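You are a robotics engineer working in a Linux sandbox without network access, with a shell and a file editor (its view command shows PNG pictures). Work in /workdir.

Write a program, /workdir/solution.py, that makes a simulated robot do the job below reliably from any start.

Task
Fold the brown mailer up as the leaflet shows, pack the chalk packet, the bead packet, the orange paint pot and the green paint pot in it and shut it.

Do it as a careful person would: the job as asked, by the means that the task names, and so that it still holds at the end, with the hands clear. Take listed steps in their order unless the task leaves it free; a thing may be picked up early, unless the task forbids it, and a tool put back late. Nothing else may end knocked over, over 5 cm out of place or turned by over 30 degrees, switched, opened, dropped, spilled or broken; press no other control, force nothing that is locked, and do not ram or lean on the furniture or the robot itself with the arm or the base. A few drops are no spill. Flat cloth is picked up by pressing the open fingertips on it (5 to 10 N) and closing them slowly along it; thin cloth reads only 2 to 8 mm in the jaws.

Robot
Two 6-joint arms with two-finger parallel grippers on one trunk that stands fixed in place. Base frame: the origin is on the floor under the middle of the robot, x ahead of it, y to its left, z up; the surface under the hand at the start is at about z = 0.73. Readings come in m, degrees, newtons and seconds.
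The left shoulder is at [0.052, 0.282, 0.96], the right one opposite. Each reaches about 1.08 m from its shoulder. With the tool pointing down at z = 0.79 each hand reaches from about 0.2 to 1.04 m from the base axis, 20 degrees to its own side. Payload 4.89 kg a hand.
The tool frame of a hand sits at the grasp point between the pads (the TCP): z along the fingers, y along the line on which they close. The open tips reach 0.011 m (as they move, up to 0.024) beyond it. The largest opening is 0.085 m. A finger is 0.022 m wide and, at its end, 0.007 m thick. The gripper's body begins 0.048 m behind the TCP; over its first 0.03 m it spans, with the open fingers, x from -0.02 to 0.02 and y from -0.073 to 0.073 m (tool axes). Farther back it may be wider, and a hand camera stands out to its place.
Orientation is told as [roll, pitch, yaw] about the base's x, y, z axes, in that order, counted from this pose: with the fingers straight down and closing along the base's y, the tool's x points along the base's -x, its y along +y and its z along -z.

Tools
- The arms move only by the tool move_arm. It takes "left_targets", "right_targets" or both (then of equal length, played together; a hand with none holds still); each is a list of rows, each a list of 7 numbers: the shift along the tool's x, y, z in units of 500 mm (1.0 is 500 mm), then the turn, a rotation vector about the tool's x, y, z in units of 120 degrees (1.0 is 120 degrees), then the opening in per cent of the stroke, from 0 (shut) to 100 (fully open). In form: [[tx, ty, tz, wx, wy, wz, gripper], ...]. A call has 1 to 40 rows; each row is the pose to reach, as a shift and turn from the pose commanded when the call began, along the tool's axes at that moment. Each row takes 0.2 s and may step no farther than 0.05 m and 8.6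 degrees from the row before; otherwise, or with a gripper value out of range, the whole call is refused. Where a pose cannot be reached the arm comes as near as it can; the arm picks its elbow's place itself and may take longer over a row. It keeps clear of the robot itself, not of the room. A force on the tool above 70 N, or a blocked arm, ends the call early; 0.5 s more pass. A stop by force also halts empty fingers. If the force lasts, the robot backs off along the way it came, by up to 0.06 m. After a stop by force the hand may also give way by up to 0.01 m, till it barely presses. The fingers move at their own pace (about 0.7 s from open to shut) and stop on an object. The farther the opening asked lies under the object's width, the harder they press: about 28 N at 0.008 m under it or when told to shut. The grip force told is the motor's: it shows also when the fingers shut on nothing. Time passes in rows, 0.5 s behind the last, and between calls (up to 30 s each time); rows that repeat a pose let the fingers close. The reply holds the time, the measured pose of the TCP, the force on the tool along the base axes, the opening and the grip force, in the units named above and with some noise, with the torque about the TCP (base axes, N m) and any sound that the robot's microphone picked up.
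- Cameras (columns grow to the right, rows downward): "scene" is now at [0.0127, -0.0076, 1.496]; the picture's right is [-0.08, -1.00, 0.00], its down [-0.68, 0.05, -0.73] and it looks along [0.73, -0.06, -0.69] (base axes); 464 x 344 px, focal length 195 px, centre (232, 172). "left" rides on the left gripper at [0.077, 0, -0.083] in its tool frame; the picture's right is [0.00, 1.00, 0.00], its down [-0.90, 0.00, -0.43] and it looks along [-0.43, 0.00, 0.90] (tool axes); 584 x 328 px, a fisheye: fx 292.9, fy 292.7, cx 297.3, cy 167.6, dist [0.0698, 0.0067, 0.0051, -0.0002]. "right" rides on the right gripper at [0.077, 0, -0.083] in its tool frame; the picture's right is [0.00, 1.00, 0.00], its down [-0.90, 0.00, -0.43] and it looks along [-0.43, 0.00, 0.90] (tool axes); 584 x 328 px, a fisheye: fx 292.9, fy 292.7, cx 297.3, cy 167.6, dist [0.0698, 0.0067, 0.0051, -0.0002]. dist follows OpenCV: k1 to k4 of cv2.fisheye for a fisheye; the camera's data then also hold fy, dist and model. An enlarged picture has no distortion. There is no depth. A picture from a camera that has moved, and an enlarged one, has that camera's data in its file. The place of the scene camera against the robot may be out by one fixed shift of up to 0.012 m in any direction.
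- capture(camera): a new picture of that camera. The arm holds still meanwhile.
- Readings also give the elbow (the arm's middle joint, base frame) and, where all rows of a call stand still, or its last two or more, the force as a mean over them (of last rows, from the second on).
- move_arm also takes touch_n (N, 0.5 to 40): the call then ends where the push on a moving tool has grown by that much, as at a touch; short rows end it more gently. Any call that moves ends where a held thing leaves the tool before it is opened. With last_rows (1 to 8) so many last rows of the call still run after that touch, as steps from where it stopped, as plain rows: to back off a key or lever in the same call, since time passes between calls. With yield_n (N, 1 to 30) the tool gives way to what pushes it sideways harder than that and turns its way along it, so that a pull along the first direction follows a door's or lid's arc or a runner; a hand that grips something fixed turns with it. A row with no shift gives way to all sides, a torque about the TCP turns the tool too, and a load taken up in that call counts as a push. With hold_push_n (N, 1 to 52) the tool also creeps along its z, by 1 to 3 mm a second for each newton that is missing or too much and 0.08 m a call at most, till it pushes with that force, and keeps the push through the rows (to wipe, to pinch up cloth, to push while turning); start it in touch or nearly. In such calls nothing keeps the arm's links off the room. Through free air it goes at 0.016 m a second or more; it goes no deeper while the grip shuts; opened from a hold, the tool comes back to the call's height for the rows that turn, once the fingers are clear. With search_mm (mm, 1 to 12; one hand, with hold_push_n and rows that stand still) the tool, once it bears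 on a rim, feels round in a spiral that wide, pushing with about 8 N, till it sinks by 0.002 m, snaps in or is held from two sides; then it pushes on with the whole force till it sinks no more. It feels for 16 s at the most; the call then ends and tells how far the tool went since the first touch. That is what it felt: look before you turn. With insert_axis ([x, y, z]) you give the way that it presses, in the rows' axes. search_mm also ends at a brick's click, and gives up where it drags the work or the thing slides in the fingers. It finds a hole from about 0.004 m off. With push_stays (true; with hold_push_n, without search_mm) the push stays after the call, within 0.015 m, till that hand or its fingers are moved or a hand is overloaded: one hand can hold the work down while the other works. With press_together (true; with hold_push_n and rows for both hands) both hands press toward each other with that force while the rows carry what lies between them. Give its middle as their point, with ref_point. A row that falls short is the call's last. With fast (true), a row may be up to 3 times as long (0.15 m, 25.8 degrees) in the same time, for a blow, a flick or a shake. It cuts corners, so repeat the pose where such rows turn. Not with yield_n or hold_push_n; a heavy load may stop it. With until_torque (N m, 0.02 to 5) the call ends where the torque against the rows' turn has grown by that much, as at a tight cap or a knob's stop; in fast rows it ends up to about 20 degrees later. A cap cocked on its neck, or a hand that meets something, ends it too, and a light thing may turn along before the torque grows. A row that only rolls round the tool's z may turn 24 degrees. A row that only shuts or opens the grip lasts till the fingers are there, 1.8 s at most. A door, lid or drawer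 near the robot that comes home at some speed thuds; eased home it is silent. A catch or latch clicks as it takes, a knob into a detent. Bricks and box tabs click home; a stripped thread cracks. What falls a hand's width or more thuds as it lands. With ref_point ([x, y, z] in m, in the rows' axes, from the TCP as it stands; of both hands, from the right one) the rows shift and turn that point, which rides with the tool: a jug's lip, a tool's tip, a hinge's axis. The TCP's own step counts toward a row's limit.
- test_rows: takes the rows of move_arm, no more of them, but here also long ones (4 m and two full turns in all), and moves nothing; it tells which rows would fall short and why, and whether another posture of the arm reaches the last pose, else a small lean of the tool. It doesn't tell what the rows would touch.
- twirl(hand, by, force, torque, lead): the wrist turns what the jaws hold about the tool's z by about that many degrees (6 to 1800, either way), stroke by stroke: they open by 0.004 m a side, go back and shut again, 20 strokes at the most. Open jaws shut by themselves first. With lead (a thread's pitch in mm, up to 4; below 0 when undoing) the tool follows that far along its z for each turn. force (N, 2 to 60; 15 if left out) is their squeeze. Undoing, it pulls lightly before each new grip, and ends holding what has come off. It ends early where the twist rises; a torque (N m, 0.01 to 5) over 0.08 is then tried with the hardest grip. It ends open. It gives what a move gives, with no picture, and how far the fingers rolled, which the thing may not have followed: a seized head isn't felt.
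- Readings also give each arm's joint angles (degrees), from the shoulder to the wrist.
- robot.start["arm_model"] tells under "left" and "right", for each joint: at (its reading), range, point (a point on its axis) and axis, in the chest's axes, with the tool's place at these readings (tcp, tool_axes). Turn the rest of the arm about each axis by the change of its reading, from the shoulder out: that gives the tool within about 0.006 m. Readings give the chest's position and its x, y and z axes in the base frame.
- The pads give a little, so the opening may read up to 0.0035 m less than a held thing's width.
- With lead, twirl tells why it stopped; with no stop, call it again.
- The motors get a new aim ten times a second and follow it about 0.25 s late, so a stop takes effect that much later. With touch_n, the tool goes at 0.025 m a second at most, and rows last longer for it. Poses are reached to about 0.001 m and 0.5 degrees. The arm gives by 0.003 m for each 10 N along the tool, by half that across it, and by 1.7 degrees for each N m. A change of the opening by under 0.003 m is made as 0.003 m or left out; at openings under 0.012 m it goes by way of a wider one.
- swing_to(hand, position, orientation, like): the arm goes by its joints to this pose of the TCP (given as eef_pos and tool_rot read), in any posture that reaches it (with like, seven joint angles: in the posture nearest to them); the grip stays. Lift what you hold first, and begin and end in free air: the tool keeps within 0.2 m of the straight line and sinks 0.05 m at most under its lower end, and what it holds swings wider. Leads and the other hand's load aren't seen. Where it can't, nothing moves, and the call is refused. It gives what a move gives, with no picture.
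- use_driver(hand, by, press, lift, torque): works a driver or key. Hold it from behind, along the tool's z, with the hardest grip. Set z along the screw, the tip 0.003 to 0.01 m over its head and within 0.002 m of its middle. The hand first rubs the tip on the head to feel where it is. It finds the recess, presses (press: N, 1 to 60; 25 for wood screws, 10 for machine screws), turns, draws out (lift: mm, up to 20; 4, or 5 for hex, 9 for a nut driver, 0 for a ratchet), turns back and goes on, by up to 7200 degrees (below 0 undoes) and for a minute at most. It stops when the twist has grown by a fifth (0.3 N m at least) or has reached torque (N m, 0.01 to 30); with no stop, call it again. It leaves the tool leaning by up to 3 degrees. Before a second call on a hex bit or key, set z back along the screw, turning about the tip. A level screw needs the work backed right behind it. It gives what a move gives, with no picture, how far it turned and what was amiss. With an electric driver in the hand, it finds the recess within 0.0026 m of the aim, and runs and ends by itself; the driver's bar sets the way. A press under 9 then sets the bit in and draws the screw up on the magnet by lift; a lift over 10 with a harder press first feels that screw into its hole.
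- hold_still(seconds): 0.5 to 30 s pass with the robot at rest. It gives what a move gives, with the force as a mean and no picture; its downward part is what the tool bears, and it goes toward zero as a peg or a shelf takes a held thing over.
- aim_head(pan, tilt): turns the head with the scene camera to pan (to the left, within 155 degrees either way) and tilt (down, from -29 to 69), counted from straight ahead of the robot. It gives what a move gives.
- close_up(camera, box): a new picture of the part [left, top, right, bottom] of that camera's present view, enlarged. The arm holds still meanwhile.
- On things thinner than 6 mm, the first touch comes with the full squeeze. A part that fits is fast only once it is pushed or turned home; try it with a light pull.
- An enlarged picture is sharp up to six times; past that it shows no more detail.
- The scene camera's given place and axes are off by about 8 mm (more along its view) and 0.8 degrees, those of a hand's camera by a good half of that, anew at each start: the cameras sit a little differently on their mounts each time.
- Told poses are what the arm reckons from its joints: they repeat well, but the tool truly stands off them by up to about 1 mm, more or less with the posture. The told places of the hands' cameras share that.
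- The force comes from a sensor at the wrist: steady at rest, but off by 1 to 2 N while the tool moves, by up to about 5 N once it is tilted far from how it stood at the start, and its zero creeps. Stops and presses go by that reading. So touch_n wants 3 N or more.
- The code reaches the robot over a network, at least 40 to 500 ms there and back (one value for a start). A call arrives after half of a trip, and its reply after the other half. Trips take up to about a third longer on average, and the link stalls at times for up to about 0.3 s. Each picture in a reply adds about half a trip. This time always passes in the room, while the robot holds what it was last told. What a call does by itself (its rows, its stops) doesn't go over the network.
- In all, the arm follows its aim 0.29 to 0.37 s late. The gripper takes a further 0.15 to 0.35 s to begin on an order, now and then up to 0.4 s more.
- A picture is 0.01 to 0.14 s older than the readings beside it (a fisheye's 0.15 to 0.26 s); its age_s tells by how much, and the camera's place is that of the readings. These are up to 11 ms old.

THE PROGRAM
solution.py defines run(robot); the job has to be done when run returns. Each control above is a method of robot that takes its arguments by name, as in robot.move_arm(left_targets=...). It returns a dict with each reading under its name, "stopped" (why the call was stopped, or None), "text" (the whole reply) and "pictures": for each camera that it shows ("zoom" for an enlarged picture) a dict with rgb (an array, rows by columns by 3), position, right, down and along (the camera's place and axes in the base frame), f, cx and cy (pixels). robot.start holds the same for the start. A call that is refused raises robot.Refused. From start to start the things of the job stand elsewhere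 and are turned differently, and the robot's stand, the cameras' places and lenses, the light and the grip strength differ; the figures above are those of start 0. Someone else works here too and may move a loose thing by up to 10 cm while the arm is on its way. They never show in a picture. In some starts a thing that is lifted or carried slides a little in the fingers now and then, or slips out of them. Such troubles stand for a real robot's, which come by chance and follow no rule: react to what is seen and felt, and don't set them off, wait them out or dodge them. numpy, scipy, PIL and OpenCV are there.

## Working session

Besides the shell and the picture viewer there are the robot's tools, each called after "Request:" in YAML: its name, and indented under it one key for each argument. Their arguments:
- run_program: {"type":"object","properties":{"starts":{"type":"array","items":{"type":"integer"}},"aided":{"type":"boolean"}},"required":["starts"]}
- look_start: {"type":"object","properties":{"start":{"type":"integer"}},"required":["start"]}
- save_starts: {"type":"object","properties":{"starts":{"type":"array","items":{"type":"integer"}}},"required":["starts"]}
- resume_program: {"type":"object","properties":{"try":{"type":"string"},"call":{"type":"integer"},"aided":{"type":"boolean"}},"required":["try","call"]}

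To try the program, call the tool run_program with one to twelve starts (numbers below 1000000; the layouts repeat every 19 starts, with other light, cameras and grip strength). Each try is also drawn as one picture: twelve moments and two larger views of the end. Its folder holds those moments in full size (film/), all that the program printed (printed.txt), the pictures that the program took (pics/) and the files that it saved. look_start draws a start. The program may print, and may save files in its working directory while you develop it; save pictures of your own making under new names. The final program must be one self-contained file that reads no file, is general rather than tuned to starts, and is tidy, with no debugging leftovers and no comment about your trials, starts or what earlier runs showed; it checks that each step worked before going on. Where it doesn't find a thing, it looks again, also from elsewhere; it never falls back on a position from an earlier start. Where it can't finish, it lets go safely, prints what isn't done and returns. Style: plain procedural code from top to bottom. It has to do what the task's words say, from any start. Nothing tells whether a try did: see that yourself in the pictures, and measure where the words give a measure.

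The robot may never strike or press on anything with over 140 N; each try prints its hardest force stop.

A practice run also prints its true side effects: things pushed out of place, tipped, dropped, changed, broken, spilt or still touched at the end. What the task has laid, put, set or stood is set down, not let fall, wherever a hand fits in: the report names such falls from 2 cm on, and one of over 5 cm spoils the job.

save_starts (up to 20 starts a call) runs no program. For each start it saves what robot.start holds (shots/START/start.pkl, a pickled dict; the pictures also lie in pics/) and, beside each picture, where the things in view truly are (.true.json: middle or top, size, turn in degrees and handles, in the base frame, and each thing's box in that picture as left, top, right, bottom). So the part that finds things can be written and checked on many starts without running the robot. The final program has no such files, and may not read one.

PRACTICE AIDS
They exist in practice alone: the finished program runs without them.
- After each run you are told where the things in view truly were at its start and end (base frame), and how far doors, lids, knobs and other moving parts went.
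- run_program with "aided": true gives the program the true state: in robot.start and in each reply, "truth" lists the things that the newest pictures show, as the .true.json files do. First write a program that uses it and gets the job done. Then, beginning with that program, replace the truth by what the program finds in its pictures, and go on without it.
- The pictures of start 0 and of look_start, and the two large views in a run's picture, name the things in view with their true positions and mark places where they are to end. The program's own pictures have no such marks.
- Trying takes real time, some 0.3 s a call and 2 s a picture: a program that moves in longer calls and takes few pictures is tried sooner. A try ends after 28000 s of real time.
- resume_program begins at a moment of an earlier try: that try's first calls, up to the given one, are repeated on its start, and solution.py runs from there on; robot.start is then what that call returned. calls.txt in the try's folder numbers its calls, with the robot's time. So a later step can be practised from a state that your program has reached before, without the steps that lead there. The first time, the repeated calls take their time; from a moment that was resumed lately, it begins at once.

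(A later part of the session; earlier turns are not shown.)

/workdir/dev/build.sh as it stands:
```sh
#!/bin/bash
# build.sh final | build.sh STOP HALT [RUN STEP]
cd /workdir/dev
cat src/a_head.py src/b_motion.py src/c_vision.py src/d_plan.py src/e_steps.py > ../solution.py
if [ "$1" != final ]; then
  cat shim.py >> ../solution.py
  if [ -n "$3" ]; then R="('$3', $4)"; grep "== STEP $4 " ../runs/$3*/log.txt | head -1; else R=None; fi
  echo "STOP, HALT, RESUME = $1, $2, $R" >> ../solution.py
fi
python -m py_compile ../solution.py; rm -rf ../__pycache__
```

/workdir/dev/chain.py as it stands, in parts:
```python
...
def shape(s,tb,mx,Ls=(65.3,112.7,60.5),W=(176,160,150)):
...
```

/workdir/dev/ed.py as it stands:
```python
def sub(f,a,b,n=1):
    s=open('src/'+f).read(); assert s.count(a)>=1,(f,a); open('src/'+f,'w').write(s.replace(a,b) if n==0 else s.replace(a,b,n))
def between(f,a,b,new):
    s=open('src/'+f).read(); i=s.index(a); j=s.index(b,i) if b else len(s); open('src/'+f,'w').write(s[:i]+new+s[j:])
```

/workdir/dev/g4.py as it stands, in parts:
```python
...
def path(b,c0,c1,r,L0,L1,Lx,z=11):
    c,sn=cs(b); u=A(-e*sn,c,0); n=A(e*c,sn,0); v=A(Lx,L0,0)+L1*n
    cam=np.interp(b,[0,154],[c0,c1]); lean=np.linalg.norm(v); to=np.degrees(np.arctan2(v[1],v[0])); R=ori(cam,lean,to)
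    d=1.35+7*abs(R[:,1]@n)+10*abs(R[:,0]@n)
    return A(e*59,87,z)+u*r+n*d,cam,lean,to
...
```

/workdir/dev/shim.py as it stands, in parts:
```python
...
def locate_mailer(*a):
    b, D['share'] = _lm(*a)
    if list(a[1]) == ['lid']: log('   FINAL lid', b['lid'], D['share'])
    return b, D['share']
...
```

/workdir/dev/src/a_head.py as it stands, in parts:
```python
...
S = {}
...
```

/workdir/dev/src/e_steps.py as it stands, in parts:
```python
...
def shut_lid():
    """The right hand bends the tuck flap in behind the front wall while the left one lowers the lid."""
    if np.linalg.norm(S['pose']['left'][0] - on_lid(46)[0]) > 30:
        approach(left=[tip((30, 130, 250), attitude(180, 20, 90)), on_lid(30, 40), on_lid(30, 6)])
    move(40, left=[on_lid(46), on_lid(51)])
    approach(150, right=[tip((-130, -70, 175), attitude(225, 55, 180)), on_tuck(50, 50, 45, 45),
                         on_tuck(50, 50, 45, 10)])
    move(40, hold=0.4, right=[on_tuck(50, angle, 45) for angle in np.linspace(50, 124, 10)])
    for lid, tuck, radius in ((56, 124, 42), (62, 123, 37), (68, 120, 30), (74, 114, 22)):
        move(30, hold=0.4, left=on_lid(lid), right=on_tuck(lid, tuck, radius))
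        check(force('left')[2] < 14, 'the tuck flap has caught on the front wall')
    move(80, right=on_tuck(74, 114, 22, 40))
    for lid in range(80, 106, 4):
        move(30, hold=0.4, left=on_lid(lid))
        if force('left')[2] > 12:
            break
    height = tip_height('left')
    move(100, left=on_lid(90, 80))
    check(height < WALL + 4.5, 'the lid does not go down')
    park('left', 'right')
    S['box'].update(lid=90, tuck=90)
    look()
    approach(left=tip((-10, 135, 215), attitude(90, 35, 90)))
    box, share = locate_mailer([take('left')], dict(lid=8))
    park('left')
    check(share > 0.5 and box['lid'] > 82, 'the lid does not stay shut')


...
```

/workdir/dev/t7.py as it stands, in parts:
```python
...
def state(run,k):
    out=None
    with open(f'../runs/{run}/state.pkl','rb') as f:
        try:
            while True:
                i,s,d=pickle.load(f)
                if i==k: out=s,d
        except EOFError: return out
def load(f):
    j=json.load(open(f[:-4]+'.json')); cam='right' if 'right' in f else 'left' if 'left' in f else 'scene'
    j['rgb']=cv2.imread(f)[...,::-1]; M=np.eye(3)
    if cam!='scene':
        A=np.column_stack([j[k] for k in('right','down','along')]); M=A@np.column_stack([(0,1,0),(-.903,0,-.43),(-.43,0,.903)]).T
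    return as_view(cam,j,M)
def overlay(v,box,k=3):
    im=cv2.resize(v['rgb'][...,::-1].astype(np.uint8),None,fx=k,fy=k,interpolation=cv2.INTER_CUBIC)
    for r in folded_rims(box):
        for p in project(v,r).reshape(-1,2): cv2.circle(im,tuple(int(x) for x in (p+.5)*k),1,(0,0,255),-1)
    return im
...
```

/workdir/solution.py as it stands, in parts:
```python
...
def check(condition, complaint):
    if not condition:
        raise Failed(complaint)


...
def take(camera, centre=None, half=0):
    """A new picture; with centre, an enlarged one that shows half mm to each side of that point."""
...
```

```bash
cd /workdir/dev; cat > t11.py <<'EOF'
from t7 import *
import re
def final_views(run):
    log=open(f'../runs/{run}/log.txt').read()
    L=[l for l in re.findall(r'LOOK \d+ moved \S+ share \S+ box (\S+),(\S+),(\S+) err[^\n]*\n[^\n]*\n   FINAL',log)]
    pics=sorted(glob.glob(f'../runs/{run}/pics/*left.png'))[-len(L):]
    return [(dict(x=float(a),y=float(b),yaw=float(c)),p) for (a,b,c),p in zip(L,pics)]
if __name__=='__main__':
    ims=[]
    for run in ('058_start64','058_start56'):
        s,d=state(run,18); S.update(s)
        for place,p in final_views(run)[:1]:
            S['box'].update(place,lid=90,tuck=90); v=load(p)
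            b,sh=locate_mailer([v],dict(lid=8)); print(run,{k:round(b[k],1) for k in ('x','y','yaw','lid','back','front')},place,sh)
            ims.append(overlay(v,b,2)[60:656,200:1000])
    cv2.imwrite('/tmp/o.png',np.hstack(ims))
EOF
python t11.py
```

```text
058_start64 {'x': np.float64(704.5), 'y': np.float64(91.7), 'yaw': np.float64(2.1), 'lid': np.float64(81.6), 'back': np.float64(91.0), 'front': np.float64(93.0)} {'x': 705.0, 'y': 92.0, 'yaw': 2.0} 0.7586206896551724
058_start56 {'x': np.float64(768.7), 'y': np.float64(151.2), 'yaw': np.float64(1.7), 'lid': np.float64(87.0), 'back': np.float64(90.7), 'front': np.float64(92.6)} {'x': 769.0, 'y': 152.0, 'yaw': 1.7} 0.680327868852459
```

View /tmp/o.png

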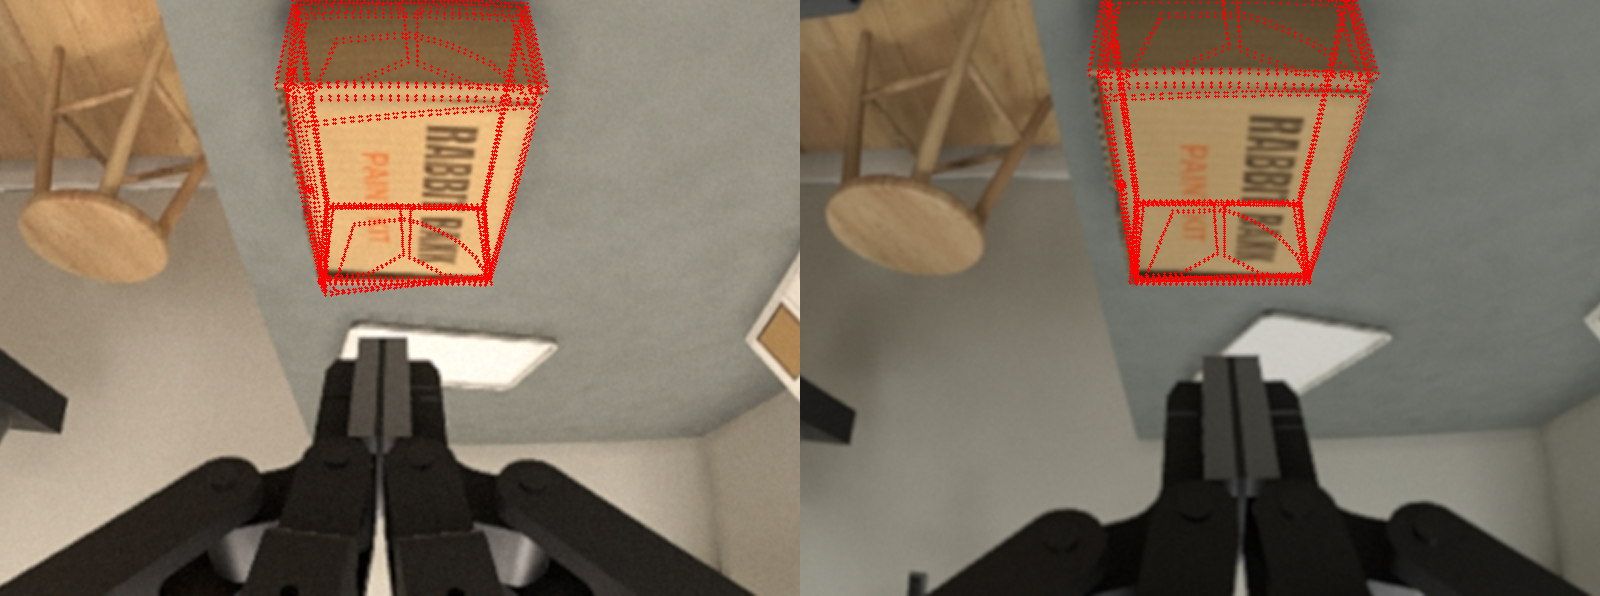

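```bash
cd /workdir/dev; cat > t12.py <<'EOF'
from t11 import *
import os
for run in sorted(os.path.basename(r) for r in glob.glob('../runs/058_*')):
    s,d=state(run,18); S.update(s)
    for place,p in final_views(run):
        S['box'].update(place,lid=90,tuck=90); v=load(p); o=run
        for start,loose in (({},dict(lid=8)),({},dict(lid=8,front=3)),(dict(front=90),dict(lid=8)),(dict(front=90),dict(lid=8,front=2)),(dict(front=90,lid=78),dict(lid=8,front=2))):
            S['box'].update(start); b,sh=locate_mailer([v],loose); o+=f" | {b['lid']:.1f} F{b['front']:.1f} {sh:.2f}"
        print(o)
EOF
python t12.py
```

```text
058_start46 | 86.5 F92.9 0.68 | 86.9 F89.9 0.95 | 86.9 F90.0 0.95 | 87.0 F89.8 0.96 | 86.8 F89.8 0.96
058_start56 | 87.0 F92.6 0.68 | 87.4 F90.0 0.97 | 87.5 F90.0 0.98 | 87.4 F89.9 0.98 | 84.1 F89.9 0.98
058_start57 | 86.3 F92.7 0.71 | 87.0 F90.3 0.97 | 87.1 F90.0 0.97 | 87.0 F90.2 0.97 | 86.7 F90.2 0.97
058_start58 | 85.9 F94.2 0.72 | 87.2 F90.4 0.97 | 87.4 F90.0 0.96 | 87.4 F90.3 0.97 | 86.9 F90.3 0.98
058_start59 | 87.1 F93.0 0.68 | 87.3 F90.3 0.98 | 87.4 F90.0 0.98 | 87.4 F90.2 0.98 | 87.2 F90.2 0.98
058_start61 | 86.9 F91.6 0.89 | 87.3 F90.2 0.97 | 87.3 F90.0 0.97 | 87.2 F90.2 0.97 | 87.2 F90.2 0.97
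058_start62 | 87.1 F90.8 0.96 | 87.1 F90.5 0.97 | 86.3 F90.0 0.97 | 85.7 F90.4 0.98 | 83.0 F90.4 0.97
058_start63 | 86.6 F92.9 0.68 | 86.8 F89.8 0.95 | 86.9 F90.0 0.95 | 86.9 F89.8 0.95 | 86.8 F89.8 0.96
058_start64 | 81.6 F93.0 0.76 | 87.4 F89.9 0.97 | 86.3 F90.0 0.96 | 85.0 F89.8 0.98 | 80.0 F90.0 0.85
058_start64 | 87.3 F90.0 0.96 | 87.3 F89.7 0.97 | 87.3 F90.0 0.96 | 87.3 F89.8 0.97 | 81.8 F89.9 0.87
058_start65 | 86.7 F92.6 0.67 | 87.1 F90.5 0.92 | 87.2 F90.0 0.91 | 87.1 F90.4 0.92 | 86.9 F90.4 0.92
058_start66 | 87.0 F93.1 0.67 | 87.4 F90.2 0.95 | 87.6 F90.0 0.96 | 87.6 F90.1 0.96 | 87.2 F90.1 0.97
058_start67 | 83.4 F93.3 0.72 | 87.4 F90.1 0.97 | 87.6 F90.0 0.97 | 87.6 F90.0 0.97 | 86.7 F90.0 0.96
```

```bash
cd /workdir/dev; python - <<'EOF'
from ed import *
sub('e_steps.py',"locate_mailer([take('left')], dict(lid=8))","locate_mailer([take('left')], dict(lid=8, front=3))")
sub('e_steps.py',"check(share > 0.5 and box['lid'] > 82","check(share > 0.6 and box['lid'] > 82")
s=open('shim.py').read().replace("if list(a[1]) == ['lid']","if list(a[1]) == ['lid', 'front']"); open('shim.py','w').write(s)
EOF
./build.sh final; cd ..; awk 'length>120{print FILENAME": "FNR": "length}' solution.py; wc -l solution.py; python -m pyflakes solution.py 2>&1 | head; python - <<'EOF'
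import ast,re
src=open('/workdir/solution.py').read(); t=ast.parse(src)
names=[n.name for n in t.body if isinstance(n,ast.FunctionDef)]+[x.id for n in t.body if isinstance(n,ast.Assign) for tt in n.targets for x in ast.walk(tt) if isinstance(x,ast.Name)]
print('unused',[n for n in names if len(re.findall(r'\b'+n+r'\b',src))<2]); print('dups',{n for n in names if names.count(n)>1})
EOF
grep -n "#" solution.py
```

```text
1457 solution.py
python3.13: No module named pyflakes
unused ['run']
dups set()
34:# For each of the goods: its breadth, length (0 if it is round) and height, as it should lie and as it lies
35:# on its side; its colour's hue, the hue's spread, the least saturation and brightness; its place in the mailer.
42:# What the program knows: the robot and its last reply, each hand's commanded pose, the mailer's place and
43:# fold angles ('box'), how far each fold may have sprung ('loose'), the corrections of the camera mounts, the
44:# map of the table, which hand holds the mailer down and what the right hand carries.
57:# ---------------------------------------------------------------- geometry
154:# ---------------------------------------------------------------- poses: (position, axes, opening)
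241:# ---------------------------------------------------------------- moving
383:# ---------------------------------------------------------------- seeing
719:# ---------------------------------------------------------------- the hands' poses at the mailer
819:# ---------------------------------------------------------------- where to work
899:# ---------------------------------------------------------------- taking hold of flaps, carrying the mailer
997:# ---------------------------------------------------------------- folding
1145:# ---------------------------------------------------------------- packing
1312:# ---------------------------------------------------------------- shutting
1387:# ---------------------------------------------------------------- the job
```

Request:
run_program:
  starts: [101,102,103,104,105,106,107,108,109,110]

```text
start 101: the program ran to its end; ended at 803 s after 350 calls; force stops 0; side effects: none; picture: runs/059_start101/film.png
truly, at the start (base frame, m): brown mailer middle [0.699, 0.2, 0.731], turned -112.0 degrees; chalk packet middle [0.764, -0.253, 0.744], turned -155.0 degrees; brown mailer inside top [0.703, 0.198, 0.733], turned -112.0 degrees; bead packet middle [0.699, -0.283, 0.745], turned -155.0 degrees; orange paint pot middle [0.719, -0.156, 0.746], turned -155.0 degrees; green paint pot middle [0.654, -0.186, 0.746], turned -155.0 degrees; brown mailer front wall middle [0.615, 0.234, 0.731], turned to 0.0 degrees (shut 90.0, open 0.0); brown mailer right front ear middle [0.573, 0.129, 0.731], turned to -0.0 degrees (shut 90.0, open 0.0); brown mailer right outer wall middle [0.652, 0.085, 0.731], turned to -0.0 degrees (shut 90.0, open 0.0); brown mailer right wall top middle [0.639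, 0.052, 0.731], turned to 0.0 degrees (shut 90.0, open 0.0); brown mailer back wall middle [0.784, 0.165, 0.731], turned to -0.0 degrees (shut 90.0, open 0.0); goods tray middle [0.717, -0.237, 0.736], turned -155.0 degrees; brown mailer left front ear middle [0.659, 0.339, 0.731], turned to -0.0 degrees (shut 90.0, open 0.0); brown mailer right back ear middle [0.739, 0.06, 0.731], turned to 0.0 degrees (shut 90.0, open 0.0); brown mailer right inner wall middle [0.625, 0.02, 0.731], turned to 0.0 degrees (shut 90.0, open 0.0); brown mailer left outer wall middle [0.746, 0.314, 0.731], turned to -0.0 degrees (shut 90.0, open 0.0)
truly, at the end (base frame, m): brown mailer left wall top middle [0.72, 0.299, 0.797], turned to 78.7 degrees (shut 90.0, open 0.0); goods tray middle [0.717, -0.237, 0.736], turned -155.0 degrees; brown mailer left outer wall middle [0.72, 0.302, 0.764], turned to 89.7 degrees (shut 90.0, open 0.0); brown mailer left inner wall middle [0.72, 0.295, 0.766], turned to 100.7 degrees (shut 90.0, open 0.0); brown mailer left lid wing middle [0.721, 0.291, 0.77], turned to 88.9 degrees (shut 90.0, open 0.0)
truly, parts that move: brown mailer front wall turns from 90 (shut) to 0 (open) degrees: 0 at the start, 0 to 160.9 on the way, 89.3 at the end; brown mailer right front ear turns from 90 (shut) to 0 (open) degrees: -0 at the start, -77.2 to 148.3 on the way, 89.5 at the end; brown mailer right outer wall turns from 90 (shut) to 0 (open) degrees: -0 at the start, -0.1 to 90.4 on the way, 89.7 at the end; brown mailer right wall top turns from 90 (shut) to 0 (open) degrees: 0 at the start, -3.1 to 79.9 on the way, 77.7 at the end; brown mailer back wall turns from 90 (shut) to 0 (open) degrees: -0 at the start, -0 to 160.1 on the way, 90.8 at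 the end; brown mailer left front ear turns from 90 (shut) to 0 (open) degrees: -0 at the start, -77.2 to 149.4 on the way, 89.5 at the end; brown mailer right back ear turns from 90 (shut) to 0 (open) degrees: 0 at the start, -69.1 to 147.1 on the way, 89.5 at the end; brown mailer right inner wall turns from 90 (shut) to 0 (open) degrees: 0 at the start, 0 to 122.6 on the way, 101 at the end
The mailer is folded, packed and shut.

start 102: the program ran to its end; ended at 796 s after 344 calls; force stops 0; side effects: none; picture: runs/059_start102/film.png
truly, at the start (base frame, m): brown mailer middle [0.75, 0.01, 0.731], turned -69.0 degrees; chalk packet middle [0.807, -0.269, 0.744], turned -100.0 degrees; brown mailer inside top [0.754, 0.011, 0.733], turned -69.0 degrees; bead packet middle [0.795, -0.34, 0.745], turned -100.0 degrees; orange paint pot middle [0.702, -0.251, 0.746], turned -100.0 degrees; green paint pot middle [0.69, -0.322, 0.746], turned -100.0 degrees; brown mailer left front ear middle [0.625, 0.083, 0.731], turned to -0.0 degrees (shut 90.0, open 0.0); brown mailer front wall middle [0.665, -0.023, 0.731], turned to 0.0 degrees (shut 90.0, open 0.0); brown mailer left outer wall middle [0.705, 0.125, 0.731], turned to -0.0 degrees (shut 90.0, open 0.0); brown mailer left wall top middle [0.692, 0.158, 0.731], turned to 0.0 degrees (shut 90.0, open 0.0); brown mailer left inner wall middle [0.68, 0.191, 0.731], turned to 0.0 degrees (shut 90.0, open 0.0); goods tray middle [0.767, -0.299, 0.736], turned -100.0 degrees; brown mailer right front ear middle [0.707, -0.129, 0.731], turned to -0.0 degrees (shut 90.0, open 0.0); brown mailer left back ear middle [0.793, 0.148, 0.731], turned to 0.0 degrees (shut 90.0, open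 0.0); brown mailer back wall middle [0.835, 0.043, 0.731], turned to -0.0 degrees (shut 90.0, open 0.0); brown mailer right outer wall middle [0.795, -0.105, 0.731], turned to -0.0 degrees (shut 90.0, open 0.0)
truly, at the end (base frame, m): 
truly, parts that move: brown mailer left front ear turns from 90 (shut) to 0 (open) degrees: -0 at the start, -77.9 to 148.6 on the way, 89.5 at the end; brown mailer front wall turns from 90 (shut) to 0 (open) degrees: 0 at the start, 0 to 161.1 on the way, 89.3 at the end; brown mailer left outer wall turns from 90 (shut) to 0 (open) degrees: -0 at the start, -0.1 to 90.5 on the way, 89.7 at the end; brown mailer left wall top turns from 90 (shut) to 0 (open) degrees: 0 at the start, -3.3 to 81.3 on the way, 79.1 at the end; brown mailer left inner wall turns from 90 (shut) to 0 (open) degrees: 0 at the start, -0.1 to 125.4 on the way, 100.3 at the end; brown mailer right front ear turns from 90 (shut) to 0 (open) degrees: -0 at the start, -77.9 to 148.2 on the way, 89.5 at the end; brown mailer left back ear turns from 90 (shut) to 0 (open) degrees: 0 at the start, -65.5 to 147.6 on the way, 89.5 at the end; brown mailer back wall turns from 90 (shut) to 0 (open) degrees: -0 at the start, -0 to 159 on the way, 90.9 at the end
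The mailer is folded, packed and shut.

start 103: the program ran to its end; ended at 1043 s after 444 calls; force stops 0; side effects: none; picture: runs/059_start103/film.png
truly, at the start (base frame, m): brown mailer middle [0.844, 0.274, 0.731], turned 66.0 degrees; chalk packet middle [0.841, -0.173, 0.744], turned 171.0 degrees; brown mailer inside top [0.84, 0.276, 0.733], turned 66.0 degrees; bead packet middle [0.77, -0.161, 0.745], turned 171.0 degrees; orange paint pot middle [0.858, -0.067, 0.746], turned 171.0 degrees; green paint pot middle [0.787, -0.056, 0.746], turned 171.0 degrees; goods tray middle [0.811, -0.133, 0.736], turned 171.0 degrees; brown mailer tuck flap middle [0.599, 0.381, 0.731], turned to -0.0 degrees (shut 90.0, open 0.0); brown mailer lid middle [0.678, 0.347, 0.731], turned to -0.0 degrees (shut 90.0, open 0.0); brown mailer right lid wing middle [0.719, 0.442, 0.731], turned to 0.0 degrees (shut 90.0, open 0.0); brown mailer left lid wing middle [0.636, 0.252, 0.731], turned to 0.0 degrees (shut 90.0, open 0.0); brown mailer back wall middle [0.76, 0.311, 0.731], turned to -0.0 degrees (shut 90.0, open 0.0); brown mailer right back ear middle [0.807, 0.414, 0.731], turned to -0.0 degrees (shut 90.0, open 0.0); brown mailer left back ear middle [0.716, 0.206, 0.731], turned to 0.0 degrees (shut 90.0, open 0.0); brown mailer left inner wall middle [0.766, 0.096, 0.731], turned to 0.0 degrees (shut 90.0, open 0.0); brown mailer right outer wall middle [0.894, 0.387, 0.731], turned to -0.0 degrees (shut 90.0, open 0.0)
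truly, at the end (base frame, m): brown mailer middle [0.75, 0.157, 0.731], turned -86.0 degrees; chalk packet middle [0.746, 0.218, 0.743], turned 93.0 degrees; brown mailer inside top [0.754, 0.157, 0.733], turned -86.0 degrees; bead packet middle [0.752, 0.099, 0.744], turned 93.0 degrees; orange paint pot middle [0.78, 0.161, 0.745], turned 149.0 degrees; green paint pot middle [0.725, 0.157, 0.745], turned 147.0 degrees
truly, parts that move: brown mailer tuck flap turns from 90 (shut) to 0 (open) degrees: -0 at the start, -12.7 to 112.1 on the way, 100.2 at the end; brown mailer lid turns from 90 (shut) to 0 (open) degrees: -0 at the start, -53.2 to 77.1 on the way, 76.6 at the end; brown mailer right lid wing turns from 90 (shut) to 0 (open) degrees: 0 at the start, -0.1 to 91.5 on the way, 88.8 at the end; brown mailer left lid wing turns from 90 (shut) to 0 (open) degrees: 0 at the start, -0.1 to 91.4 on the way, 88.1 at the end; brown mailer back wall turns from 90 (shut) to 0 (open) degrees: -0 at the start, -0 to 158.3 on the way, 91.2 at the end; brown mailer right back ear turns from 90 (shut) to 0 (open) degrees: -0 at the start, -62.5 to 147.5 on the way, 89.5 at the end; brown mailer left back ear turns from 90 (shut) to 0 (open) degrees: 0 at the start, -62.5 to 146 on the way, 89.6 at the end; brown mailer left inner wall turns from 90 (shut) to 0 (open) degrees: 0 at the start, 0 to 125.9 on the way, 101.2 at the end
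pack the chalk packet: the chalk packet is not held by its middle
shut the lid: the tuck flap has caught on the front wall
shut the lid: the lid does not go down
shut the lid: the lid does not go down
shut the lid: the lid does not go down
shut the lid: the lid does not go down
shut the lid: the lid does not go down
Not done: shut the lid

start 104: the program ran to its end; ended at 793 s after 333 calls; force stops 0; side effects: none; picture: runs/059_start104/film.png
truly, at the start (base frame, m): brown mailer middle [0.711, 0.11, 0.731], turned -57.0 degrees; chalk packet middle [0.706, -0.196, 0.744], turned -29.0 degrees; brown mailer inside top [0.714, 0.112, 0.733], turned -57.0 degrees; bead packet middle [0.769, -0.231, 0.745], turned -29.0 degrees; orange paint pot middle [0.654, -0.289, 0.746], turned -29.0 degrees; green paint pot middle [0.717, -0.324, 0.746], turned -29.0 degrees; brown mailer left front ear middle [0.573, 0.157, 0.731], turned to -0.0 degrees (shut 90.0, open 0.0); brown mailer front wall middle [0.634, 0.061, 0.731], turned to 0.0 degrees (shut 90.0, open 0.0); brown mailer left outer wall middle [0.644, 0.214, 0.731], turned to -0.0 degrees (shut 90.0, open 0.0); brown mailer left wall top middle [0.624, 0.244, 0.731], turned to 0.0 degrees (shut 90.0, open 0.0); brown mailer left inner wall middle [0.605, 0.274, 0.731], turned to 0.0 degrees (shut 90.0, open 0.0); brown mailer left back ear middle [0.725, 0.254, 0.731], turned to 0.0 degrees (shut 90.0, open 0.0); brown mailer right front ear middle [0.696, -0.034, 0.731], turned to -0.0 degrees (shut 90.0, open 0.0); brown mailer back wall middle [0.788, 0.16, 0.731], turned to -0.0 degrees (shut 90.0, open 0.0); brown mailer right outer wall middle [0.777, 0.006, 0.731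], turned to -0.0 degrees (shut 90.0, open 0.0); brown mailer right wall top middle [0.797, -0.024, 0.731], turned to 0.0 degrees (shut 90.0, open 0.0)
truly, at the end (base frame, m): goods tray middle [0.721, -0.244, 0.736], turned -29.0 degrees; brown mailer left wall top middle [0.683, 0.238, 0.797], turned to 79.2 degrees (shut 90.0, open 0.0); brown mailer left outer wall middle [0.683, 0.241, 0.764], turned to 89.7 degrees (shut 90.0, open 0.0); brown mailer left inner wall middle [0.684, 0.234, 0.766], turned to 100.1 degrees (shut 90.0, open 0.0); brown mailer left lid wing middle [0.685, 0.23, 0.77], turned to 89.0 degrees (shut 90.0, open 0.0)
truly, parts that move: brown mailer left front ear turns from 90 (shut) to 0 (open) degrees: -0 at the start, -77.7 to 148.5 on the way, 89.5 at the end; brown mailer front wall turns from 90 (shut) to 0 (open) degrees: 0 at the start, 0 to 161.1 on the way, 89.3 at the end; brown mailer left outer wall turns from 90 (shut) to 0 (open) degrees: -0 at the start, -0.1 to 90.4 on the way, 89.7 at the end; brown mailer left wall top turns from 90 (shut) to 0 (open) degrees: 0 at the start, -3.3 to 81.2 on the way, 79.2 at the end; brown mailer left inner wall turns from 90 (shut) to 0 (open) degrees: 0 at the start, -0.1 to 127.7 on the way, 100.1 at the end; brown mailer left back ear turns from 90 (shut) to 0 (open) degrees: 0 at the start, -65.9 to 146.7 on the way, 89.5 at the end; brown mailer right front ear turns from 90 (shut) to 0 (open) degrees: -0 at the start, -77.7 to 148.9 on the way, 89.5 at the end; brown mailer back wall turns from 90 (shut) to 0 (open) degrees: -0 at the start, -0 to 159.2 on the way, 90.8 at the end
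The mailer is folded, packed and shut.

start 105: the program ran to its end; ended at 825 s after 336 calls; force stops 0; side effects: none; picture: runs/059_start105/film.png
truly, at the start (base frame, m): brown mailer middle [0.778, 0.18, 0.731], turned -62.0 degrees; chalk packet middle [0.816, -0.256, 0.744], turned -162.0 degrees; brown mailer inside top [0.782, 0.182, 0.733], turned -62.0 degrees; bead packet middle [0.748, -0.278, 0.745], turned -162.0 degrees; orange paint pot middle [0.783, -0.154, 0.746], turned -162.0 degrees; green paint pot middle [0.715, -0.176, 0.746], turned -162.0 degrees; goods tray middle [0.771, -0.234, 0.736], turned -162.0 degrees; brown mailer left front ear middle [0.646, 0.239, 0.731], turned to -0.0 degrees (shut 90.0, open 0.0); brown mailer left wall top middle [0.704, 0.321, 0.731], turned to 0.0 degrees (shut 90.0, open 0.0); brown mailer left outer wall middle [0.721, 0.289, 0.731], turned to -0.0 degrees (shut 90.0, open 0.0); brown mailer left inner wall middle [0.688, 0.352, 0.731], turned to 0.0 degrees (shut 90.0, open 0.0); brown mailer front wall middle [0.697, 0.138, 0.731], turned to 0.0 degrees (shut 90.0, open 0.0); brown mailer left back ear middle [0.806, 0.322, 0.731], turned to 0.0 degrees (shut 90.0, open 0.0); brown mailer right front ear middle [0.751, 0.037, 0.731], turned to -0.0 degrees (shut 90.0, open 0.0); brown mailer back wall middle [0.859, 0.222, 0.731], turned to -0.0 degrees (shut 90.0, open 0.0)
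truly, at the end (base frame, m): brown mailer left wall top middle [0.74, 0.273, 0.797], turned to 79.3 degrees (shut 90.0, open 0.0)
truly, parts that move: brown mailer left front ear turns from 90 (shut) to 0 (open) degrees: -0 at the start, -77.3 to 145.8 on the way, 89.5 at the end; brown mailer left wall top turns from 90 (shut) to 0 (open) degrees: 0 at the start, -3.1 to 80.7 on the way, 79.3 at the end; brown mailer left outer wall turns from 90 (shut) to 0 (open) degrees: -0 at the start, -0.1 to 90.5 on the way, 89.7 at the end; brown mailer left inner wall turns from 90 (shut) to 0 (open) degrees: 0 at the start, -0.1 to 126.6 on the way, 100 at the end; brown mailer front wall turns from 90 (shut) to 0 (open) degrees: 0 at the start, 0 to 161 on the way, 89.3 at the end; brown mailer left back ear turns from 90 (shut) to 0 (open) degrees: 0 at the start, -68.5 to 148.4 on the way, 89.5 at the end; brown mailer right front ear turns from 90 (shut) to 0 (open) degrees: -0 at the start, -77.3 to 151.8 on the way, 89.5 at the end; brown mailer back wall turns from 90 (shut) to 0 (open) degrees: -0 at the start, -0 to 159.9 on the way, 90.8 at the end
The mailer is folded, packed and shut.

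start 106: the program ran to its end; ended at 835 s after 346 calls; force stops 0; side effects: none; picture: runs/059_start106/film.png
truly, at the start (base frame, m): brown mailer middle [0.736, 0.191, 0.731], turned -32.0 degrees; chalk packet middle [0.754, -0.178, 0.744], turned 174.0 degrees; brown mailer inside top [0.738, 0.195, 0.733], turned -32.0 degrees; bead packet middle [0.682, -0.171, 0.745], turned 174.0 degrees; orange paint pot middle [0.765, -0.071, 0.746], turned 174.0 degrees; green paint pot middle [0.693, -0.064, 0.746], turned 174.0 degrees; brown mailer left inner wall middle [0.57, 0.293, 0.731], turned to 0.0 degrees (shut 90.0, open 0.0); brown mailer left wall top middle [0.6, 0.275, 0.731], turned to 0.0 degrees (shut 90.0, open 0.0); brown mailer left outer wall middle [0.631, 0.256, 0.731], turned to -0.0 degrees (shut 90.0, open 0.0); brown mailer left front ear middle [0.592, 0.174, 0.731], turned to -0.0 degrees (shut 90.0, open 0.0); brown mailer left back ear middle [0.686, 0.328, 0.731], turned to 0.0 degrees (shut 90.0, open 0.0); goods tray middle [0.721, -0.139, 0.736], turned 174.0 degrees; brown mailer front wall middle [0.688, 0.114, 0.731], turned to 0.0 degrees (shut 90.0, open 0.0); brown mailer left lid wing middle [0.743, 0.4, 0.731], turned to 0.0 degrees (shut 90.0, open 0.0); brown mailer back wall middle [0.784, 0.269, 0.731], turned to -0.0 degrees (shut 90.0, open 0.0); brown mailer lid middle [0.831, 0.346, 0.731], turned to -0.0 degrees (shut 90.0, open 0.0)
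truly, at the end (base frame, m): brown mailer left wall top middle [0.681, 0.319, 0.797], turned to 79.8 degrees (shut 90.0, open 0.0); brown mailer left outer wall middle [0.681, 0.323, 0.764], turned to 89.7 degrees (shut 90.0, open 0.0); brown mailer left inner wall middle [0.681, 0.316, 0.766], turned to 99.6 degrees (shut 90.0, open 0.0); brown mailer left lid wing middle [0.682, 0.312, 0.77], turned to 89.0 degrees (shut 90.0, open 0.0); brown mailer front wall middle [0.625, 0.229, 0.764], turned to 89.3 degrees (shut 90.0, open 0.0); brown mailer tuck flap middle [0.628, 0.23, 0.763], turned to 88.1 degrees (shut 90.0, open 0.0); brown mailer lid middle [0.685, 0.232, 0.794], turned to 91.5 degrees (shut 90.0, open 0.0)
truly, parts that move: brown mailer left inner wall turns from 90 (shut) to 0 (open) degrees: 0 at the start, 0 to 125.6 on the way, 99.6 at the end; brown mailer left wall top turns from 90 (shut) to 0 (open) degrees: 0 at the start, -3.4 to 81.4 on the way, 79.8 at the end; brown mailer left outer wall turns from 90 (shut) to 0 (open) degrees: -0 at the start, -0.1 to 90.5 on the way, 89.7 at the end; brown mailer left front ear turns from 90 (shut) to 0 (open) degrees: -0 at the start, -76.5 to 150.5 on the way, 89.5 at the end; brown mailer left back ear turns from 90 (shut) to 0 (open) degrees: 0 at the start, -68.6 to 147 on the way, 89.5 at the end; brown mailer front wall turns from 90 (shut) to 0 (open) degrees: 0 at the start, 0 to 160.7 on the way, 89.3 at the end; brown mailer left lid wing turns from 90 (shut) to 0 (open) degrees: 0 at the start, 0 to 92 on the way, 89 at the end; brown mailer back wall turns from 90 (shut) to 0 (open) degrees: -0 at the start, -0 to 159.9 on the way, 90.8 at the end
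The mailer is folded, packed and shut.

start 107: the program ran to its end; ended at 893 s after 345 calls; force stops 0; side effects: none; picture: runs/059_start107/film.png
truly, at the start (base frame, m): brown mailer middle [0.705, 0.172, 0.731], turned -117.0 degrees; chalk packet middle [0.798, -0.174, 0.744], turned 86.0 degrees; brown mailer inside top [0.709, 0.17, 0.733], turned -117.0 degrees; bead packet middle [0.804, -0.103, 0.745], turned 86.0 degrees; orange paint pot middle [0.905, -0.183, 0.746], turned 86.0 degrees; green paint pot middle [0.911, -0.111, 0.746], turned 86.0 degrees; brown mailer left front ear middle [0.677, 0.314, 0.731], turned to -0.0 degrees (shut 90.0, open 0.0); brown mailer front wall middle [0.624, 0.214, 0.731], turned to 0.0 degrees (shut 90.0, open 0.0); brown mailer left outer wall middle [0.762, 0.282, 0.731], turned to -0.0 degrees (shut 90.0, open 0.0); brown mailer left wall top middle [0.778, 0.314, 0.731], turned to 0.0 degrees (shut 90.0, open 0.0); brown mailer left inner wall middle [0.794, 0.346, 0.731], turned to 0.0 degrees (shut 90.0, open 0.0); brown mailer right inner wall middle [0.617, -0.001, 0.731], turned to 0.0 degrees (shut 90.0, open 0.0); brown mailer left back ear middle [0.837, 0.233, 0.731], turned to 0.0 degrees (shut 90.0, open 0.0); brown mailer right front ear middle [0.574, 0.112, 0.731], turned to -0.0 degrees (shut 90.0, open 0.0); brown mailer back wall middle [0.787, 0.131, 0.731], turned to -0.0 degrees (shut 90.0, open 0.0); brown mailer right wall top middle [0.633, 0.03, 0.731], turned to 0.0 degrees (shut 90.0, open 0.0)
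truly, at the end (base frame, m): brown mailer left wall top middle [0.704, 0.301, 0.797], turned to 79.3 degrees (shut 90.0, open 0.0); brown mailer left outer wall middle [0.704, 0.304, 0.764], turned to 89.7 degrees (shut 90.0, open 0.0); brown mailer left inner wall middle [0.704, 0.297, 0.766], turned to 100.0 degrees (shut 90.0, open 0.0); brown mailer left lid wing middle [0.706, 0.293, 0.77], turned to 89.0 degrees (shut 90.0, open 0.0); brown mailer front wall middle [0.646, 0.212, 0.764], turned to 89.3 degrees (shut 90.0, open 0.0); brown mailer tuck flap middle [0.65, 0.212, 0.763], turned to 88.1 degrees (shut 90.0, open 0.0)
truly, parts that move: brown mailer left front ear turns from 90 (shut) to 0 (open) degrees: -0 at the start, -77.5 to 146.3 on the way, 89.5 at the end; brown mailer front wall turns from 90 (shut) to 0 (open) degrees: 0 at the start, 0 to 161 on the way, 89.3 at the end; brown mailer left outer wall turns from 90 (shut) to 0 (open) degrees: -0 at the start, -0.1 to 90.5 on the way, 89.7 at the end; brown mailer left wall top turns from 90 (shut) to 0 (open) degrees: 0 at the start, -3.3 to 80.4 on the way, 79.3 at the end; brown mailer left inner wall turns from 90 (shut) to 0 (open) degrees: 0 at the start, 0 to 126.5 on the way, 100 at the end; brown mailer right inner wall turns from 90 (shut) to 0 (open) degrees: 0 at the start, 0 to 124.2 on the way, 99.6 at the end; brown mailer left back ear turns from 90 (shut) to 0 (open) degrees: 0 at the start, -71.4 to 148.9 on the way, 89.5 at the end; brown mailer right front ear turns from 90 (shut) to 0 (open) degrees: -0 at the start, -77.5 to 148.8 on the way, 89.5 at the end
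pack the green paint pot: the green paint pot is not held by its middle
The mailer is folded, packed and shut.

start 108: the program ran to its end; ended at 867 s after 331 calls; force stops 0; side effects: none; picture: runs/059_start108/film.png
truly, at the start (base frame, m): brown mailer middle [0.721, 0.202, 0.731], turned -124.0 degrees; chalk packet middle [0.666, -0.164, 0.744], turned 8.0 degrees; brown mailer inside top [0.725, 0.2, 0.733], turned -124.0 degrees; bead packet middle [0.737, -0.154, 0.745], turned 8.0 degrees; orange paint pot middle [0.681, -0.27, 0.746], turned 8.0 degrees; green paint pot middle [0.752, -0.26, 0.746], turned 8.0 degrees; brown mailer right front ear middle [0.583, 0.158, 0.731], turned to -0.0 degrees (shut 90.0, open 0.0); brown mailer front wall middle [0.646, 0.253, 0.731], turned to 0.0 degrees (shut 90.0, open 0.0); goods tray middle [0.707, -0.194, 0.736], turned 8.0 degrees; brown mailer right outer wall middle [0.652, 0.1, 0.731], turned to -0.0 degrees (shut 90.0, open 0.0); brown mailer right wall top middle [0.632, 0.07, 0.731], turned to 0.0 degrees (shut 90.0, open 0.0); brown mailer right inner wall middle [0.612, 0.041, 0.731], turned to 0.0 degrees (shut 90.0, open 0.0); brown mailer left front ear middle [0.71, 0.347, 0.731], turned to -0.0 degrees (shut 90.0, open 0.0); brown mailer right back ear middle [0.732, 0.057, 0.731], turned to 0.0 degrees (shut 90.0, open 0.0); brown mailer back wall middle [0.797, 0.151, 0.731], turned to -0.0 degrees (shut 90.0, open 0.0); brown mailer left outer wall middle [0.79, 0.305, 0.731], turned to -0.0 degrees (shut 90.0, open 0.0)
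truly, at the end (base frame, m): brown mailer left wall top middle [0.725, 0.311, 0.797], turned to 79.2 degrees (shut 90.0, open 0.0); brown mailer left outer wall middle [0.725, 0.314, 0.764], turned to 89.7 degrees (shut 90.0, open 0.0); brown mailer left inner wall middle [0.725, 0.307, 0.766], turned to 100.2 degrees (shut 90.0, open 0.0); brown mailer left lid wing middle [0.726, 0.303, 0.77], turned to 88.9 degrees (shut 90.0, open 0.0); goods tray middle [0.707, -0.194, 0.736], turned 8.0 degrees
truly, parts that move: brown mailer right front ear turns from 90 (shut) to 0 (open) degrees: -0 at the start, -76.9 to 149.7 on the way, 89.5 at the end; brown mailer front wall turns from 90 (shut) to 0 (open) degrees: 0 at the start, 0 to 160.8 on the way, 89.2 at the end; brown mailer right outer wall turns from 90 (shut) to 0 (open) degrees: -0 at the start, -0.1 to 90.4 on the way, 89.7 at the end; brown mailer right wall top turns from 90 (shut) to 0 (open) degrees: 0 at the start, -3 to 79.5 on the way, 77.5 at the end; brown mailer right inner wall turns from 90 (shut) to 0 (open) degrees: 0 at the start, 0 to 123.4 on the way, 101.3 at the end; brown mailer left front ear turns from 90 (shut) to 0 (open) degrees: -0 at the start, -76.9 to 147.4 on the way, 89.5 at the end; brown mailer right back ear turns from 90 (shut) to 0 (open) degrees: 0 at the start, -70.2 to 147.4 on the way, 89.5 at the end; brown mailer back wall turns from 90 (shut) to 0 (open) degrees: -0 at the start, -0 to 160.3 on the way, 90.8 at the end
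The mailer is folded, packed and shut.

start 109: the program ran to its end; ended at 839 s after 348 calls; force stops 0; side effects: none; picture: runs/059_start109/film.png
truly, at the start (base frame, m): brown mailer middle [0.719, 0.107, 0.731], turned -72.0 degrees; chalk packet middle [0.878, -0.278, 0.744], turned 173.0 degrees; brown mailer inside top [0.723, 0.108, 0.733], turned -72.0 degrees; bead packet middle [0.807, -0.269, 0.745], turned 173.0 degrees; orange paint pot middle [0.891, -0.171, 0.746], turned 173.0 degrees; green paint pot middle [0.819, -0.163, 0.746], turned 173.0 degrees; brown mailer left front ear middle [0.599, 0.188, 0.731], turned to -0.0 degrees (shut 90.0, open 0.0); brown mailer left outer wall middle [0.682, 0.225, 0.731], turned to -0.0 degrees (shut 90.0, open 0.0); brown mailer front wall middle [0.632, 0.079, 0.731], turned to 0.0 degrees (shut 90.0, open 0.0); brown mailer left wall top middle [0.671, 0.259, 0.731], turned to 0.0 degrees (shut 90.0, open 0.0); brown mailer left inner wall middle [0.661, 0.293, 0.731], turned to 0.0 degrees (shut 90.0, open 0.0); brown mailer left back ear middle [0.771, 0.243, 0.731], turned to 0.0 degrees (shut 90.0, open 0.0); brown mailer back wall middle [0.807, 0.135, 0.731], turned to -0.0 degrees (shut 90.0, open 0.0); brown mailer right front ear middle [0.668, -0.029, 0.731], turned to -0.0 degrees (shut 90.0, open 0.0); brown mailer right outer wall middle [0.757, -0.011, 0.731], turned to -0.0 degrees (shut 90.0, open 0.0); brown mailer left lid wing middle [0.862, 0.261, 0.731], turned to 0.0 degrees (shut 90.0, open 0.0)
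truly, at the end (base frame, m): 
truly, parts that move: brown mailer left front ear turns from 90 (shut) to 0 (open) degrees: -0 at the start, -77.2 to 149.9 on the way, 89.5 at the end; brown mailer left outer wall turns from 90 (shut) to 0 (open) degrees: -0 at the start, -0.1 to 90.5 on the way, 89.7 at the end; brown mailer front wall turns from 90 (shut) to 0 (open) degrees: 0 at the start, 0 to 160.9 on the way, 89.3 at the end; brown mailer left wall top turns from 90 (shut) to 0 (open) degrees: 0 at the start, -3.3 to 81.2 on the way, 79.3 at the end; brown mailer left inner wall turns from 90 (shut) to 0 (open) degrees: 0 at the start, -0.1 to 125.2 on the way, 100 at the end; brown mailer left back ear turns from 90 (shut) to 0 (open) degrees: 0 at the start, -64.4 to 147.3 on the way, 89.5 at the end; brown mailer back wall turns from 90 (shut) to 0 (open) degrees: -0 at the start, -0 to 158.7 on the way, 90.8 at the end; brown mailer right front ear turns from 90 (shut) to 0 (open) degrees: -0 at the start, -77.2 to 148.4 on the way, 89.5 at the end
The mailer is folded, packed and shut.

start 110: the program ran to its end; ended at 799 s after 338 calls; force stops 0; side effects: none; picture: runs/059_start110/film.png
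truly, at the start (base frame, m): brown mailer middle [0.722, 0.073, 0.731], turned -119.0 degrees; chalk packet middle [0.804, -0.35, 0.744], turned 131.0 degrees; brown mailer inside top [0.726, 0.071, 0.733], turned -119.0 degrees; bead packet middle [0.757, -0.295, 0.745], turned 131.0 degrees; orange paint pot middle [0.885, -0.28, 0.746], turned 131.0 degrees; green paint pot middle [0.838, -0.226, 0.746], turned 131.0 degrees; brown mailer front wall middle [0.643, 0.118, 0.731], turned to 0.0 degrees (shut 90.0, open 0.0); brown mailer left front ear middle [0.7, 0.216, 0.731], turned to -0.0 degrees (shut 90.0, open 0.0); brown mailer right front ear middle [0.588, 0.018, 0.731], turned to -0.0 degrees (shut 90.0, open 0.0); brown mailer left outer wall middle [0.783, 0.181, 0.731], turned to -0.0 degrees (shut 90.0, open 0.0); brown mailer left wall top middle [0.8, 0.212, 0.731], turned to 0.0 degrees (shut 90.0, open 0.0); brown mailer left inner wall middle [0.818, 0.243, 0.731], turned to 0.0 degrees (shut 90.0, open 0.0); brown mailer right outer wall middle [0.662, -0.035, 0.731], turned to -0.0 degrees (shut 90.0, open 0.0); brown mailer back wall middle [0.802, 0.028, 0.731], turned to -0.0 degrees (shut 90.0, open 0.0); brown mailer left back ear middle [0.857, 0.128, 0.731], turned to 0.0 degrees (shut 90.0, open 0.0); brown mailer right wall top middle [0.644, -0.066, 0.731], turned to 0.0 degrees (shut 90.0, open 0.0)
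truly, at the end (base frame, m): brown mailer middle [0.73, 0.078, 0.731], turned -88.0 degrees
truly, parts that move: brown mailer front wall turns from 90 (shut) to 0 (open) degrees: 0 at the start, 0 to 161.1 on the way, 89.2 at the end; brown mailer left front ear turns from 90 (shut) to 0 (open) degrees: -0 at the start, -77.8 to 148.2 on the way, 89.5 at the end; brown mailer right front ear turns from 90 (shut) to 0 (open) degrees: -0 at the start, -77.8 to 149.2 on the way, 89.5 at the end; brown mailer left outer wall turns from 90 (shut) to 0 (open) degrees: -0 at the start, -0.1 to 90.5 on the way, 89.7 at the end; brown mailer left wall top turns from 90 (shut) to 0 (open) degrees: 0 at the start, -3.3 to 80.5 on the way, 79.1 at the end; brown mailer left inner wall turns from 90 (shut) to 0 (open) degrees: 0 at the start, -0.1 to 127.2 on the way, 100.3 at the end; brown mailer right outer wall turns from 90 (shut) to 0 (open) degrees: -0 at the start, -0.1 to 90.4 on the way, 89.7 at the end; brown mailer back wall turns from 90 (shut) to 0 (open) degrees: -0 at the start, -0 to 160.8 on the way, 91 at the end
The mailer is folded, packed and shut.
```

View /workdir/runs/059_start103/film.png

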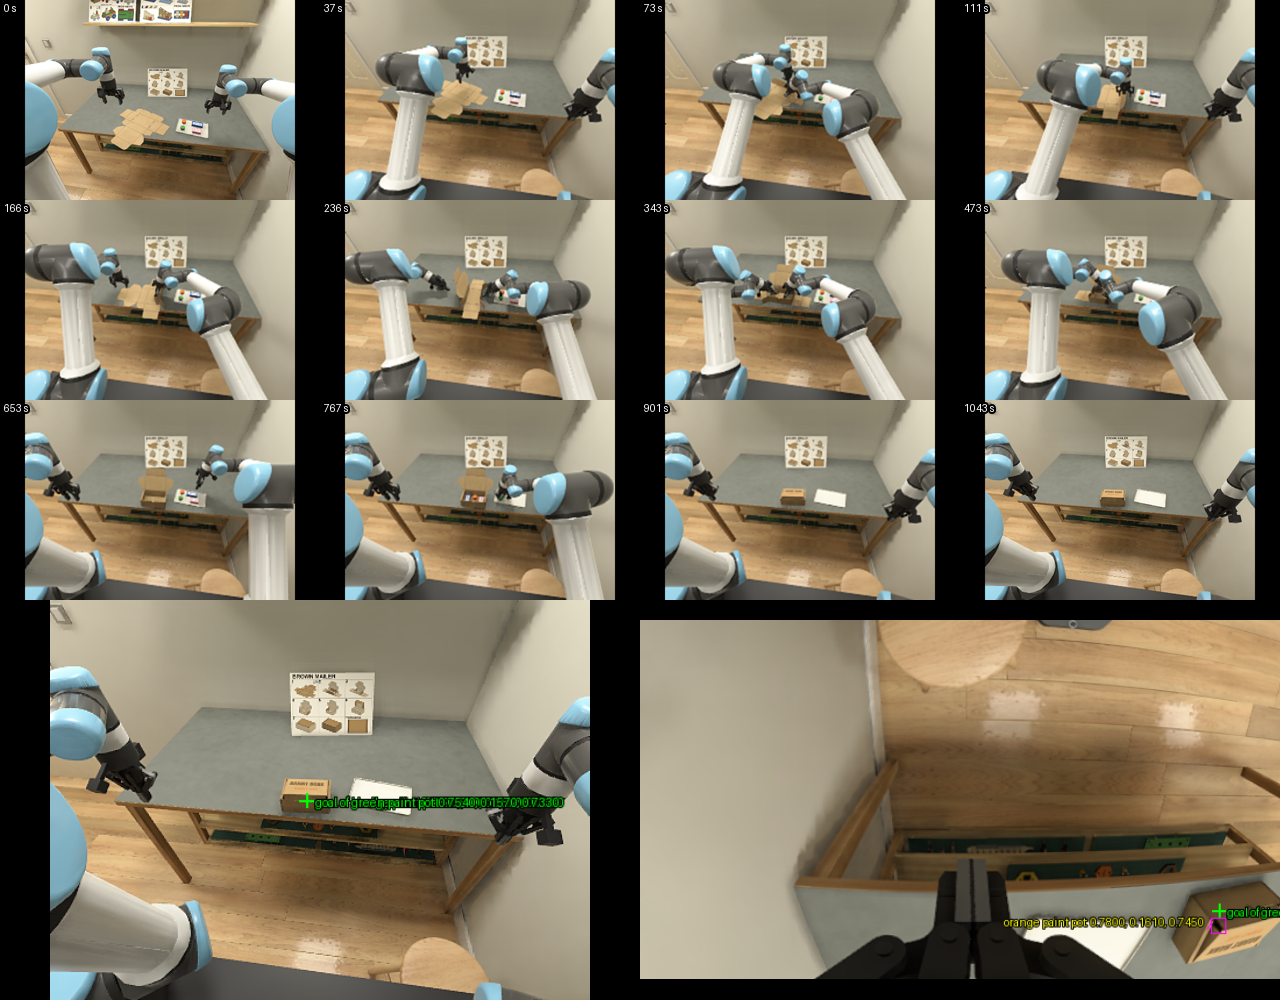

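```bash
cd /workdir/runs/059_start103; ls . film; ls pics | grep png | tail -14; grep -n "close_up\|capture" calls.txt | tail -14; tail -3 calls.txt
```

```text
.:
calls.txt
film
film.png
pics
printed.txt
solution.py

film:
00_0s.png
01_37s.png
02_73s.png
03_111s.png
04_166s.png
05_236s.png
06_343s.png
07_473s.png
08_653s.png
09_767s.png
10_901s.png
11_1043s.png
359_zoom.png
366_right.png
368_zoom.png
370_right.png
375_right.png
377_zoom.png
384_right.png
386_zoom.png
396_zoom.png
417_zoom.png
433_zoom.png
449_zoom.png
466_zoom.png
483_zoom.png
311:311 740.2 s close_up
318:318 753.2 s capture
320:320 757.1 s close_up
322:322 760.9 s capture
326:326 767.4 s capture
328:328 769.9 s close_up
335:335 783.2 s capture
337:337 787.0 s close_up
346:346 815.2 s close_up
366:366 866.9 s close_up
381:381 900.8 s close_up
397:397 936.9 s close_up
413:413 972.2 s close_up
429:429 1007.4 s close_up
442 1036.0 s move_arm
443 1037.7 s move_arm
444 1042.9 s move_arm
```

```bash
cd /workdir/runs/059_start103; python - <<'EOF'
import cv2,numpy as np
a=cv2.imread('pics/384_right.png')
z=[cv2.imread(f'pics/{n}_zoom.png') for n in (386,396,417,483)]
print(a.shape,z[0].shape)
h,w=z[0].shape[:2]
z=[cv2.resize(x[h//8:h*6//8,w//4:w*3//4],(400,370),interpolation=cv2.INTER_CUBIC) for x in z]
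top=np.hstack([cv2.resize(a,(800,450)),np.zeros((450,800,3),np.uint8)])
cv2.imwrite('/tmp/o.png',np.vstack([top,np.hstack(z)]))
EOF
sed -n 337,367p calls.txt | tr '\n' ';'
```

```text
(328, 584, 3) (344, 464, 3)
337 787.0 s close_up;338 790.8 s move_arm;339 793.2 s move_arm;340 796.8 s move_arm;341 804.4 s move_arm;342 806.9 s move_arm;343 809.9 s move_arm;344 811.1 s move_arm;345 815.1 s move_arm;346 815.2 s close_up;347 819.5 s move_arm;348 820.9 s move_arm;349 823.2 s move_arm;350 831.8 s move_arm;351 834.8 s move_arm;352 836.0 s move_arm;353 840.3 s move_arm;354 841.5 s move_arm;355 844.0 s move_arm;356 845.2 s move_arm;357 846.5 s move_arm;358 847.7 s move_arm;359 852.0 s move_arm;360 855.4 s move_arm;361 857.0 s move_arm;362 858.5 s move_arm;363 860.1 s move_arm;364 861.8 s move_arm;365 866.8 s move_arm;366 866.9 s close_up;367 870.9 s move_arm;
```

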